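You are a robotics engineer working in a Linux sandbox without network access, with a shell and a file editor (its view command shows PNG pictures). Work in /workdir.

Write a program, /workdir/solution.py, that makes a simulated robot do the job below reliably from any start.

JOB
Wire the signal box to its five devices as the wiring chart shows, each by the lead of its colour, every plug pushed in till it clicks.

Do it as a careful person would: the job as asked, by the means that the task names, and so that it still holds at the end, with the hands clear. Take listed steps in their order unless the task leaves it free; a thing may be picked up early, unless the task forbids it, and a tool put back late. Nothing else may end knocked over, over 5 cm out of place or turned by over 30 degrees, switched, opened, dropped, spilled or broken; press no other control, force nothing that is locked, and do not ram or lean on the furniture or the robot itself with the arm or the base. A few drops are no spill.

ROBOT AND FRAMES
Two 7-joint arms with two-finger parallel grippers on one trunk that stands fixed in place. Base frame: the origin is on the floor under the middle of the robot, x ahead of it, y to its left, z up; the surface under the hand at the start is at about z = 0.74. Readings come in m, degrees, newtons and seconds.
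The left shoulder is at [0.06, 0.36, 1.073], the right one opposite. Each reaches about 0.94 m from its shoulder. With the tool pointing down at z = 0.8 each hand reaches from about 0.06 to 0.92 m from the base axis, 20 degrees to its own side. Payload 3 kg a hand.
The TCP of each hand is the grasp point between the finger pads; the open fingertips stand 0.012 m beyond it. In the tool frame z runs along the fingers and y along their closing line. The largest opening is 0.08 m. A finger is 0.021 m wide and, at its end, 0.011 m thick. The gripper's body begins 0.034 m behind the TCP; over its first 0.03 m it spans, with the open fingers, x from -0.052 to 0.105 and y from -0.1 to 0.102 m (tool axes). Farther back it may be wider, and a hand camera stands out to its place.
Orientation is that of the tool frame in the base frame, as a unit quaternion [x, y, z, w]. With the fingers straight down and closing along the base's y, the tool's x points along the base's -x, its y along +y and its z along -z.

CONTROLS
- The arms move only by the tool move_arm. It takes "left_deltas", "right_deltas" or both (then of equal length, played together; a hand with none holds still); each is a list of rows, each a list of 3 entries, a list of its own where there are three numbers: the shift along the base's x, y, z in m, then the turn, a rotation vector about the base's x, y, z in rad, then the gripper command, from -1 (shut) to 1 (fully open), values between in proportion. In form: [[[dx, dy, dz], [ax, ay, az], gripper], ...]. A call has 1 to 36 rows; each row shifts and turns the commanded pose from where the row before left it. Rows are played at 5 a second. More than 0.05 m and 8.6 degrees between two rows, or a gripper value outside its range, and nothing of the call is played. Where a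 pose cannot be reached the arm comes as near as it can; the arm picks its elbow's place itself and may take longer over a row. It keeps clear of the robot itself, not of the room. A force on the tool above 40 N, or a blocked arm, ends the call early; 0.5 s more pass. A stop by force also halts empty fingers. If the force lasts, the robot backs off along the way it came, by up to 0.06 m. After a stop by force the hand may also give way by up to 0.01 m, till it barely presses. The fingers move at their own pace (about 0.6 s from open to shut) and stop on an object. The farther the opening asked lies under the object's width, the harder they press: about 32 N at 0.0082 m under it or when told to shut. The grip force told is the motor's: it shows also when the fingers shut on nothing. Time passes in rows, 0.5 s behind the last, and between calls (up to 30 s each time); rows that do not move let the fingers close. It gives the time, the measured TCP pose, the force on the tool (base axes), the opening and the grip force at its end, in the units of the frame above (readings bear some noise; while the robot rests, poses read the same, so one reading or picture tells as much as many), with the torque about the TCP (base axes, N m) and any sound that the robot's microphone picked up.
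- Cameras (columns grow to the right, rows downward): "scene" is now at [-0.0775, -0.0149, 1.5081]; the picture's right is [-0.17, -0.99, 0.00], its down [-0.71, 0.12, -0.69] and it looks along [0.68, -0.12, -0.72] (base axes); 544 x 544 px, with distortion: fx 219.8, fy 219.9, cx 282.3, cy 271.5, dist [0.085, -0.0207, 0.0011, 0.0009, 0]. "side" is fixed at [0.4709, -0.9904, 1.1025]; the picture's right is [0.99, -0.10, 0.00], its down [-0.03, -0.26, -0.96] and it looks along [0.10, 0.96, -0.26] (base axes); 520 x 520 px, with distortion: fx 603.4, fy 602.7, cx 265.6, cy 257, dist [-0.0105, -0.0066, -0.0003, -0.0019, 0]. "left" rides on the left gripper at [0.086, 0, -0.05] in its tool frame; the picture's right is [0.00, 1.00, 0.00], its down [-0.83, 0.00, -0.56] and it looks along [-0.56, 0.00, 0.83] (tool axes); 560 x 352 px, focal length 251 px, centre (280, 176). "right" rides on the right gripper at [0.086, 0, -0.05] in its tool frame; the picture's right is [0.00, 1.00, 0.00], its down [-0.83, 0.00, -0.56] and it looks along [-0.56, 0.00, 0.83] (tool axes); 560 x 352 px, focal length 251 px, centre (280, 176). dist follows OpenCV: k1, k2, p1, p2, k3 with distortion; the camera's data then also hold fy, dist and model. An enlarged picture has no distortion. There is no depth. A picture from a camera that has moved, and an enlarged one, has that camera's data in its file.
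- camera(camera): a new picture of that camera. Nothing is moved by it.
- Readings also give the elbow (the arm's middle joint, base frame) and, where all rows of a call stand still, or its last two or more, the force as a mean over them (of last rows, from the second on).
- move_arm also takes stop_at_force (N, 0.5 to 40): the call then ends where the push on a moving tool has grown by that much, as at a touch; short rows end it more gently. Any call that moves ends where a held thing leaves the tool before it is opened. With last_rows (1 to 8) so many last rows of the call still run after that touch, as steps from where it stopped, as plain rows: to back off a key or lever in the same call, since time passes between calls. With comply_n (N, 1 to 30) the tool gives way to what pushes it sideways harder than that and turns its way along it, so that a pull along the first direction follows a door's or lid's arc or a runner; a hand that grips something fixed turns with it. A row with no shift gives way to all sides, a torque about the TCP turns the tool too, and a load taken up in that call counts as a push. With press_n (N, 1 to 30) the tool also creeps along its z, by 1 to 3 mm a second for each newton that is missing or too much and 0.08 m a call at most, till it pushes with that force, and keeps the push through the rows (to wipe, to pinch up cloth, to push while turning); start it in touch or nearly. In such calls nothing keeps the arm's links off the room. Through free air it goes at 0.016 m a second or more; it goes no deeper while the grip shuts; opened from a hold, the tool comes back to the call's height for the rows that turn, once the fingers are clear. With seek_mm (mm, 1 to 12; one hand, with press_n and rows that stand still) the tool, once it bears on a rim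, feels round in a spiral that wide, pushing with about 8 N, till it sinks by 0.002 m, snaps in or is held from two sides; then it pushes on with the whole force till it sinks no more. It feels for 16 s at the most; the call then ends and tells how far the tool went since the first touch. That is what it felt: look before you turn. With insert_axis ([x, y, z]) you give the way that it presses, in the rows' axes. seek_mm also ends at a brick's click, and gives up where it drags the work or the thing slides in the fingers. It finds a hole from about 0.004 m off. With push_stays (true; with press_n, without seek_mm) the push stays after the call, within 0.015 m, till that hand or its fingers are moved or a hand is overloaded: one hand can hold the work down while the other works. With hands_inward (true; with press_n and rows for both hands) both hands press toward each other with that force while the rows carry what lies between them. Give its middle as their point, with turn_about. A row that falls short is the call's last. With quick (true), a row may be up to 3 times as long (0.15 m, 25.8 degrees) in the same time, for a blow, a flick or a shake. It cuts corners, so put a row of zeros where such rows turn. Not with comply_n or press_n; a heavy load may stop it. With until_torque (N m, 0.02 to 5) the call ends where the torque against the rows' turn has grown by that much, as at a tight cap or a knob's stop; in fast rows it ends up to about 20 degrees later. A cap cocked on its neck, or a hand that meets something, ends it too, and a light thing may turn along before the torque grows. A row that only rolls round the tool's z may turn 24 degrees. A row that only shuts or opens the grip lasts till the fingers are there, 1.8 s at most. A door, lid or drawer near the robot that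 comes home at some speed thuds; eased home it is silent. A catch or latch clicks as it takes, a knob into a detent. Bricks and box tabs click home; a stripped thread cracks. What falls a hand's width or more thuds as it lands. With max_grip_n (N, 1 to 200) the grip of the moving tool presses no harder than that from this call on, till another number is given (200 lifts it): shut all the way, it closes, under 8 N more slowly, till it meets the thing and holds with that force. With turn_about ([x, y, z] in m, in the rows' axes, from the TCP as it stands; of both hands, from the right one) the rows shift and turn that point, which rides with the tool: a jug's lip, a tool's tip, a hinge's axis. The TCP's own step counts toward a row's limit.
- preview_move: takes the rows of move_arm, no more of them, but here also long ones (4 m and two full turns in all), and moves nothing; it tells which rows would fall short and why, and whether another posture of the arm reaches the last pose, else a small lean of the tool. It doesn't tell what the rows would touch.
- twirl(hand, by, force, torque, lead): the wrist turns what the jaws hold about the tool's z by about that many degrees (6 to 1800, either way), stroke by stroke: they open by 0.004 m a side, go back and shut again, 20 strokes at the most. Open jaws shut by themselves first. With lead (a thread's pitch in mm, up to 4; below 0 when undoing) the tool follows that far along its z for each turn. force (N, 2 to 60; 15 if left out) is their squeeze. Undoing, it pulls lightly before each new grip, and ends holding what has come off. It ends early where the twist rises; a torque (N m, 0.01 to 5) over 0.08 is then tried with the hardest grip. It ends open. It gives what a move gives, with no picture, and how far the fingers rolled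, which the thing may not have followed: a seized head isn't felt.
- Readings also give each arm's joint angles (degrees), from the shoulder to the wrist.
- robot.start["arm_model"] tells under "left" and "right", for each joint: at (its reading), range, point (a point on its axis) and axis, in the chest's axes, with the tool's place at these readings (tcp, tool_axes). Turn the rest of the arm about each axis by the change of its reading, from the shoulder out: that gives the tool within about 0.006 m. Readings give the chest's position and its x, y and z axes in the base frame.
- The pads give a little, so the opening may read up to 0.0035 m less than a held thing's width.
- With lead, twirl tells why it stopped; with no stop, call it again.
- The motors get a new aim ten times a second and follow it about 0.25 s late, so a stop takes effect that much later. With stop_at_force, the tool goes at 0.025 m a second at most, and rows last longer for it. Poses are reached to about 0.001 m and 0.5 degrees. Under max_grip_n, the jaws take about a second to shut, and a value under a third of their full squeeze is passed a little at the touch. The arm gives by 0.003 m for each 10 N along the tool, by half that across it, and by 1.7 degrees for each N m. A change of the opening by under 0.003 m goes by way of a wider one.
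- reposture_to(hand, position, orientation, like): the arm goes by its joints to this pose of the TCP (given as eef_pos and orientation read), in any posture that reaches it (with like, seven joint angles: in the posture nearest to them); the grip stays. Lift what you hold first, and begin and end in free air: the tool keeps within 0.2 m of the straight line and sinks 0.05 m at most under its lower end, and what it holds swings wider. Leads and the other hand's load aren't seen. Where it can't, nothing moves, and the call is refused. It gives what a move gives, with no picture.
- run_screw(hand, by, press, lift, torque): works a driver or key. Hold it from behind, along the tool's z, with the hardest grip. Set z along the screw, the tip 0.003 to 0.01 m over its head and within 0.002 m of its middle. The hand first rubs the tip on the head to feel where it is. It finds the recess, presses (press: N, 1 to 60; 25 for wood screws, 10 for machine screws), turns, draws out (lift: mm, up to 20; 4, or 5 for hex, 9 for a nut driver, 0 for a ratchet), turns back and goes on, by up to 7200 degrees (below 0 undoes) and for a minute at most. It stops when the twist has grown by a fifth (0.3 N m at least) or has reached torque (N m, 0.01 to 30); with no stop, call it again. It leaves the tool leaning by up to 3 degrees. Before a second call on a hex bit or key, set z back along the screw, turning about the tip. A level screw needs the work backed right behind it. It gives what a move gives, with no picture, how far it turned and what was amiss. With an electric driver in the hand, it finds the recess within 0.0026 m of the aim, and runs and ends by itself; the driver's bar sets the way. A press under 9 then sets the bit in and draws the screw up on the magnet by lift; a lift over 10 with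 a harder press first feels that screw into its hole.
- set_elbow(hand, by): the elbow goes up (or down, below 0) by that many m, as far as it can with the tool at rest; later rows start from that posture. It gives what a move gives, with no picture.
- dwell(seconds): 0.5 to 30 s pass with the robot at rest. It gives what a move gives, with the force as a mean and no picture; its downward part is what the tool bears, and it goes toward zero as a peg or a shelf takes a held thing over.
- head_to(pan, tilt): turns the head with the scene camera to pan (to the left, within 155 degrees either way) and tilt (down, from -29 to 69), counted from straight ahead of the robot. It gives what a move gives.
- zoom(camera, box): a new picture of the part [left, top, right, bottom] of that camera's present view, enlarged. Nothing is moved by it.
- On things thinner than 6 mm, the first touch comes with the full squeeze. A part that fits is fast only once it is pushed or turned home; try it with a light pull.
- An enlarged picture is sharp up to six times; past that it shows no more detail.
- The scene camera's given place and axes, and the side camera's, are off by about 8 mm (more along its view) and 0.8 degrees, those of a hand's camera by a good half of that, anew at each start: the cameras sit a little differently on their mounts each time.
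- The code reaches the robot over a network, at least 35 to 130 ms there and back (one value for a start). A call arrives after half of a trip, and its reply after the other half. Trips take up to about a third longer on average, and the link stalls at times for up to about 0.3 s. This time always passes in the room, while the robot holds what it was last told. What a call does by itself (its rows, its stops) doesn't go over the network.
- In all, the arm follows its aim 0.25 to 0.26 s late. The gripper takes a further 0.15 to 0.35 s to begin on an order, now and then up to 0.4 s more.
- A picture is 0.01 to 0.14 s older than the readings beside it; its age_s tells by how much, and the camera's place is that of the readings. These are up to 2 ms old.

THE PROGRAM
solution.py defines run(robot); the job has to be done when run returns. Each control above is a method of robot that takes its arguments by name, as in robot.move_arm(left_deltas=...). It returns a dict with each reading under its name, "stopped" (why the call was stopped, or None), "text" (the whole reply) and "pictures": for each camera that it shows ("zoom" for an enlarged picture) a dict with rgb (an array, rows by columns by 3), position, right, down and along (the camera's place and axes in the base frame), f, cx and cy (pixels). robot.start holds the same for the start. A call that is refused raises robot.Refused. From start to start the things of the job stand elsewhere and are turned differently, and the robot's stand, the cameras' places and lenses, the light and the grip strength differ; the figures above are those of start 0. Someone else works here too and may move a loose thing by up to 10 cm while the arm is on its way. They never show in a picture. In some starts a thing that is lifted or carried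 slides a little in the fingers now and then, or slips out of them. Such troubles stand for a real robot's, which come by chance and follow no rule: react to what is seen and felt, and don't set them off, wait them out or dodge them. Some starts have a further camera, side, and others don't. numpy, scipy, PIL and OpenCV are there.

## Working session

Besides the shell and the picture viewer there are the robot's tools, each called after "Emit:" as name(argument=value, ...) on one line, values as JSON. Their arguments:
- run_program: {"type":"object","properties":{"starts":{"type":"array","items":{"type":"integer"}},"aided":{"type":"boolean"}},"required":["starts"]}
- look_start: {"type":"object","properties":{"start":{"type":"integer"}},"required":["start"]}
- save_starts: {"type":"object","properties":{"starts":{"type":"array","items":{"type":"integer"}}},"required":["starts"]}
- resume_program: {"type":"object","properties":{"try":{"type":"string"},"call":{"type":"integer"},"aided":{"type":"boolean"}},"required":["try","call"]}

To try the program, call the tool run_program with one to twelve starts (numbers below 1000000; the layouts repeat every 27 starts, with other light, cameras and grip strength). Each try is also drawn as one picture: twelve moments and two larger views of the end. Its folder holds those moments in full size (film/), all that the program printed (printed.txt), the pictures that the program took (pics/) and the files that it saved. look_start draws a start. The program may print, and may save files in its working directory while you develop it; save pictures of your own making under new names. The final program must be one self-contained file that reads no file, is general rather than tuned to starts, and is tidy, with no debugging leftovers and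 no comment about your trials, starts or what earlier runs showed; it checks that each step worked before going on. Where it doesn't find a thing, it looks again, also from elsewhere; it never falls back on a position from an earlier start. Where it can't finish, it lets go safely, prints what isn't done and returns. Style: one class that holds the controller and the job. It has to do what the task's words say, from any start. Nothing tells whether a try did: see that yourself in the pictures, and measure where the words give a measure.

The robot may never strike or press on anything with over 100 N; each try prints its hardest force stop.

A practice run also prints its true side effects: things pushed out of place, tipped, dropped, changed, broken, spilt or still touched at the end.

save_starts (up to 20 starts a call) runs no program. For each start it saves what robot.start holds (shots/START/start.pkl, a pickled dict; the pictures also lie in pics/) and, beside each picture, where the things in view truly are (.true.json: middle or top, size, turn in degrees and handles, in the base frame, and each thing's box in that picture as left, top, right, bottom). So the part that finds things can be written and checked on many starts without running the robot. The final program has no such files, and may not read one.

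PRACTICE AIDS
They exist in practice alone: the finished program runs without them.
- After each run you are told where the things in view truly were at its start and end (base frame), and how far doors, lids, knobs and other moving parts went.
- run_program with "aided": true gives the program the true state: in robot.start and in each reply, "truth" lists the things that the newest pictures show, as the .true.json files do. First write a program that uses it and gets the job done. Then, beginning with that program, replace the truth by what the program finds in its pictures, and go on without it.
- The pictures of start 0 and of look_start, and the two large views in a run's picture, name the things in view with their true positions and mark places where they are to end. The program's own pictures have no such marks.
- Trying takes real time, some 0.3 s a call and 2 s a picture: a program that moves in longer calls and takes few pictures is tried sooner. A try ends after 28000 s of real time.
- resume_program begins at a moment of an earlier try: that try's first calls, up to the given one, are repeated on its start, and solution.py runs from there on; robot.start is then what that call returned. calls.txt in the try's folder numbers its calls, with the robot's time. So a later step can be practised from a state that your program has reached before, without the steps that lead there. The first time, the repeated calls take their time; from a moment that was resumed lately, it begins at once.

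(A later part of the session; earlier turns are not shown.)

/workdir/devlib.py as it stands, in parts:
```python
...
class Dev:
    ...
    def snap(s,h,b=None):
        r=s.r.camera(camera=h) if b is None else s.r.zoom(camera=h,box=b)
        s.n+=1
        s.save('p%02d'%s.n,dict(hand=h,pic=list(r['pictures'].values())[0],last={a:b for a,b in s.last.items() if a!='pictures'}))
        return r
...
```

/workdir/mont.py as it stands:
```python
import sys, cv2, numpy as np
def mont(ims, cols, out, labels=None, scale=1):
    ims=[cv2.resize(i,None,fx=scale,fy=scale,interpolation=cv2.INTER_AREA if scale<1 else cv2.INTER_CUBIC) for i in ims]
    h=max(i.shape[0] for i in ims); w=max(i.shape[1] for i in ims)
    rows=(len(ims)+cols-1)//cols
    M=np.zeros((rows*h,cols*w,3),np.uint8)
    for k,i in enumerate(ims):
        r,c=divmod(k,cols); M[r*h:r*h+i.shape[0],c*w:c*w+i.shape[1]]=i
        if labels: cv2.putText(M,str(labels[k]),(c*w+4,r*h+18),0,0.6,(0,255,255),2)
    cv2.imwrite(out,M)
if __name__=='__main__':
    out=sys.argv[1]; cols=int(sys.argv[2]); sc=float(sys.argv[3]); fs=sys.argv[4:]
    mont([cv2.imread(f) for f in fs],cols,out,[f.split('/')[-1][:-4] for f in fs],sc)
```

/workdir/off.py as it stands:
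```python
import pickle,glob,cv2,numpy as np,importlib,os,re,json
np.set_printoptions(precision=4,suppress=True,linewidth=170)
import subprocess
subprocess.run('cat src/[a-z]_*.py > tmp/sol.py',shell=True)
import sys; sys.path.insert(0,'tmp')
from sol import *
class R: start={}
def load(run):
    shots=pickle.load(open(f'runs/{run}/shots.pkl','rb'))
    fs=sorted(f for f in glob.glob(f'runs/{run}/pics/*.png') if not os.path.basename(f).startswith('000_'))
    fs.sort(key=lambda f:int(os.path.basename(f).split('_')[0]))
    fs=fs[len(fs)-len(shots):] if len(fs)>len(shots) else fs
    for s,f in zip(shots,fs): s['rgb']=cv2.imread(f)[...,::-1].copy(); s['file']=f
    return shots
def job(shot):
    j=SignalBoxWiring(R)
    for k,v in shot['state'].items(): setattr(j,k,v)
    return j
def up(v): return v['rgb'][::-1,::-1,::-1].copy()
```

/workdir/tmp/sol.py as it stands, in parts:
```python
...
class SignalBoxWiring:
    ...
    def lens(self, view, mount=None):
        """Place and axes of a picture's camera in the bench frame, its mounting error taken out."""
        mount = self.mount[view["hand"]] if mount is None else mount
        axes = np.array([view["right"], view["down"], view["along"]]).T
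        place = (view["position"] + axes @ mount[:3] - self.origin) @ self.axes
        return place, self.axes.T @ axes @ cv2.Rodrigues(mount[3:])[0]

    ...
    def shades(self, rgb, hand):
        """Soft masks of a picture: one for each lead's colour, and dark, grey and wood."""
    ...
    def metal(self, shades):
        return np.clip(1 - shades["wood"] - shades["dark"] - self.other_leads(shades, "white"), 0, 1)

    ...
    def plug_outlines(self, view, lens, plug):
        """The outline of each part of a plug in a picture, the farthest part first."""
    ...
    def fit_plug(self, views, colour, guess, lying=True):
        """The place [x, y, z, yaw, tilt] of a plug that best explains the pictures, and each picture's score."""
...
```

Emit:
resume_program(try="010_start20", call=56, aided=true)

```text
start 20: the program ran to its end; ended at 156 s after 51 calls; force stops 0; side effects: sg blue lead a is still touched; picture: runs/016_start20/film.png
truly, at the start (base frame, m): blue lead middle [0.585, -0.067, 0.743]; blue plug middle [0.548, 0.197, 0.749], turned 7.0 degrees; blue plug middle [0.62, -0.331, 0.749], turned 7.0 degrees; green lead middle [0.395, 0.072, 0.744]; green plug middle [0.402, 0.339, 0.748], turned -2.0 degrees; green plug middle [0.381, -0.194, 0.748], turned 178.0 degrees; red lead middle [0.511, 0.094, 0.743]; red plug middle [0.546, 0.357, 0.749], turned 174.0 degrees; red plug middle [0.48, -0.17, 0.749], turned -7.0 degrees; yellow lead middle [0.533, 0.078, 0.745]; yellow plug middle [0.497, 0.338, 0.748], turned 178.0 degrees; yellow plug middle [0.577, -0.182, 0.748], turned 6.0 degrees; white lead middle [0.452, -0.002, 0.744]; white plug middle [0.446, 0.265, 0.748], turned 1.0 degrees; white plug middle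 [0.452, -0.268, 0.748], turned -179.0 degrees; short top plate middle [0.562, -0.485, 0.757], turned -88.0 degrees
truly, at the end (base frame, m): blue lead middle [0.553, 0.121, 0.755]; blue plug middle [0.652, 0.33, 0.78], turned -92.0 degrees; blue plug middle [0.543, -0.144, 0.748], turned -171.0 degrees; green lead middle [0.395, 0.072, 0.744]; green plug middle [0.402, 0.339, 0.748], turned -2.0 degrees; green plug middle [0.381, -0.194, 0.748], turned 178.0 degrees; red lead middle [0.516, 0.094, 0.744]; red plug middle [0.542, 0.358, 0.748], turned -9.0 degrees; red plug middle [0.475, -0.17, 0.748], turned 173.0 degrees; yellow lead middle [0.519, 0.143, 0.745]; yellow plug middle [0.49, 0.401, 0.748], turned 177.0 degrees; yellow plug middle [0.525, -0.114, 0.748], turned 6.0 degrees; white lead middle [0.452, -0.002, 0.744]; white plug middle [0.446, 0.265, 0.748], turned 1.0 degrees; white plug middle [0.452, -0.268, 0.748], turned -179.0 degrees; gold locating pin middle [0.625, 0.545, 0.769], turned -90.0 degrees
press -25.9 [-19.5  -2.5   0.2] snap  -15.4
pulled -27.5 [10.3 -1.1 -3.2] None  -16.4
eased -27.5 [ 4.2 -0.7 -1.9] None  -16.4
eased -27.5 [ 2.5 -1.8 -1.8] None  -16.4
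eased -27.5 [ 0.5 -0.2 -0.8] None  -16.4
open -27.5 [ 0.1  0.1 -0.1] None  -16.4
later -27.5 [-0.8 -0.3  0.2] None  -16.4
press -25.5 [-18.7  -1.1   0.1] None  -15.4
pulled -29.3 [10.4 -0.5 -0.8] None  -18.4
eased -29.4 [ 6.1 -0.2 -0.1] None  -18.4
eased -29.4 [ 3.7 -0.1  0.3] None  -18.4
eased -29.4 [ 2.3 -0.1 -0.2] None  -18.4
open -30.4 [-0.2 -0.4  0.2] None  -18.4
later -30.3 [ 0.1 -0.  -0.2] None  -18.4
press -26.5 [-18.5   0.4  -0.4] None  -15.4
```

```bash
cd /workdir
cat > t10.py <<'E'
from off import *
from mont import mont
ims=[];labs=[]
for run,i in (('010_start14',34),('010_start20',53),('010_start26',71),('010_start25',50),('010_start13',30),('010_start14',53)):
    S=load(run); s=S[i]; j=job(s); c=s['loc']['colour']; p=s['loc']['plug']
    sh=s['shades']=j.shades(s['rgb'],s['hand']); f,(sc,)=j.fit_plug([s],c,p)
    im=s['rgb'][...,::-1].copy()
    m=(np.dstack([j.metal(sh)*0.6,sh[c],sh['dark']])*255).astype(np.uint8)
    for n,o in j.plug_outlines(s,j.lens(s),f):
        for a in (im,m): cv2.polylines(a,[cv2.convexHull(o.astype(np.int32))],True,(255,255,255),1)
    ims.append(np.hstack([im[::-1,::-1][:,140:420],m[::-1,::-1][:,140:420]])); labs.append('%s %.2f'%(c,sc))
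mont(ims,3,'tmp/a.png',labs)
E
python3 t10.py
```

```text
(no output)
```

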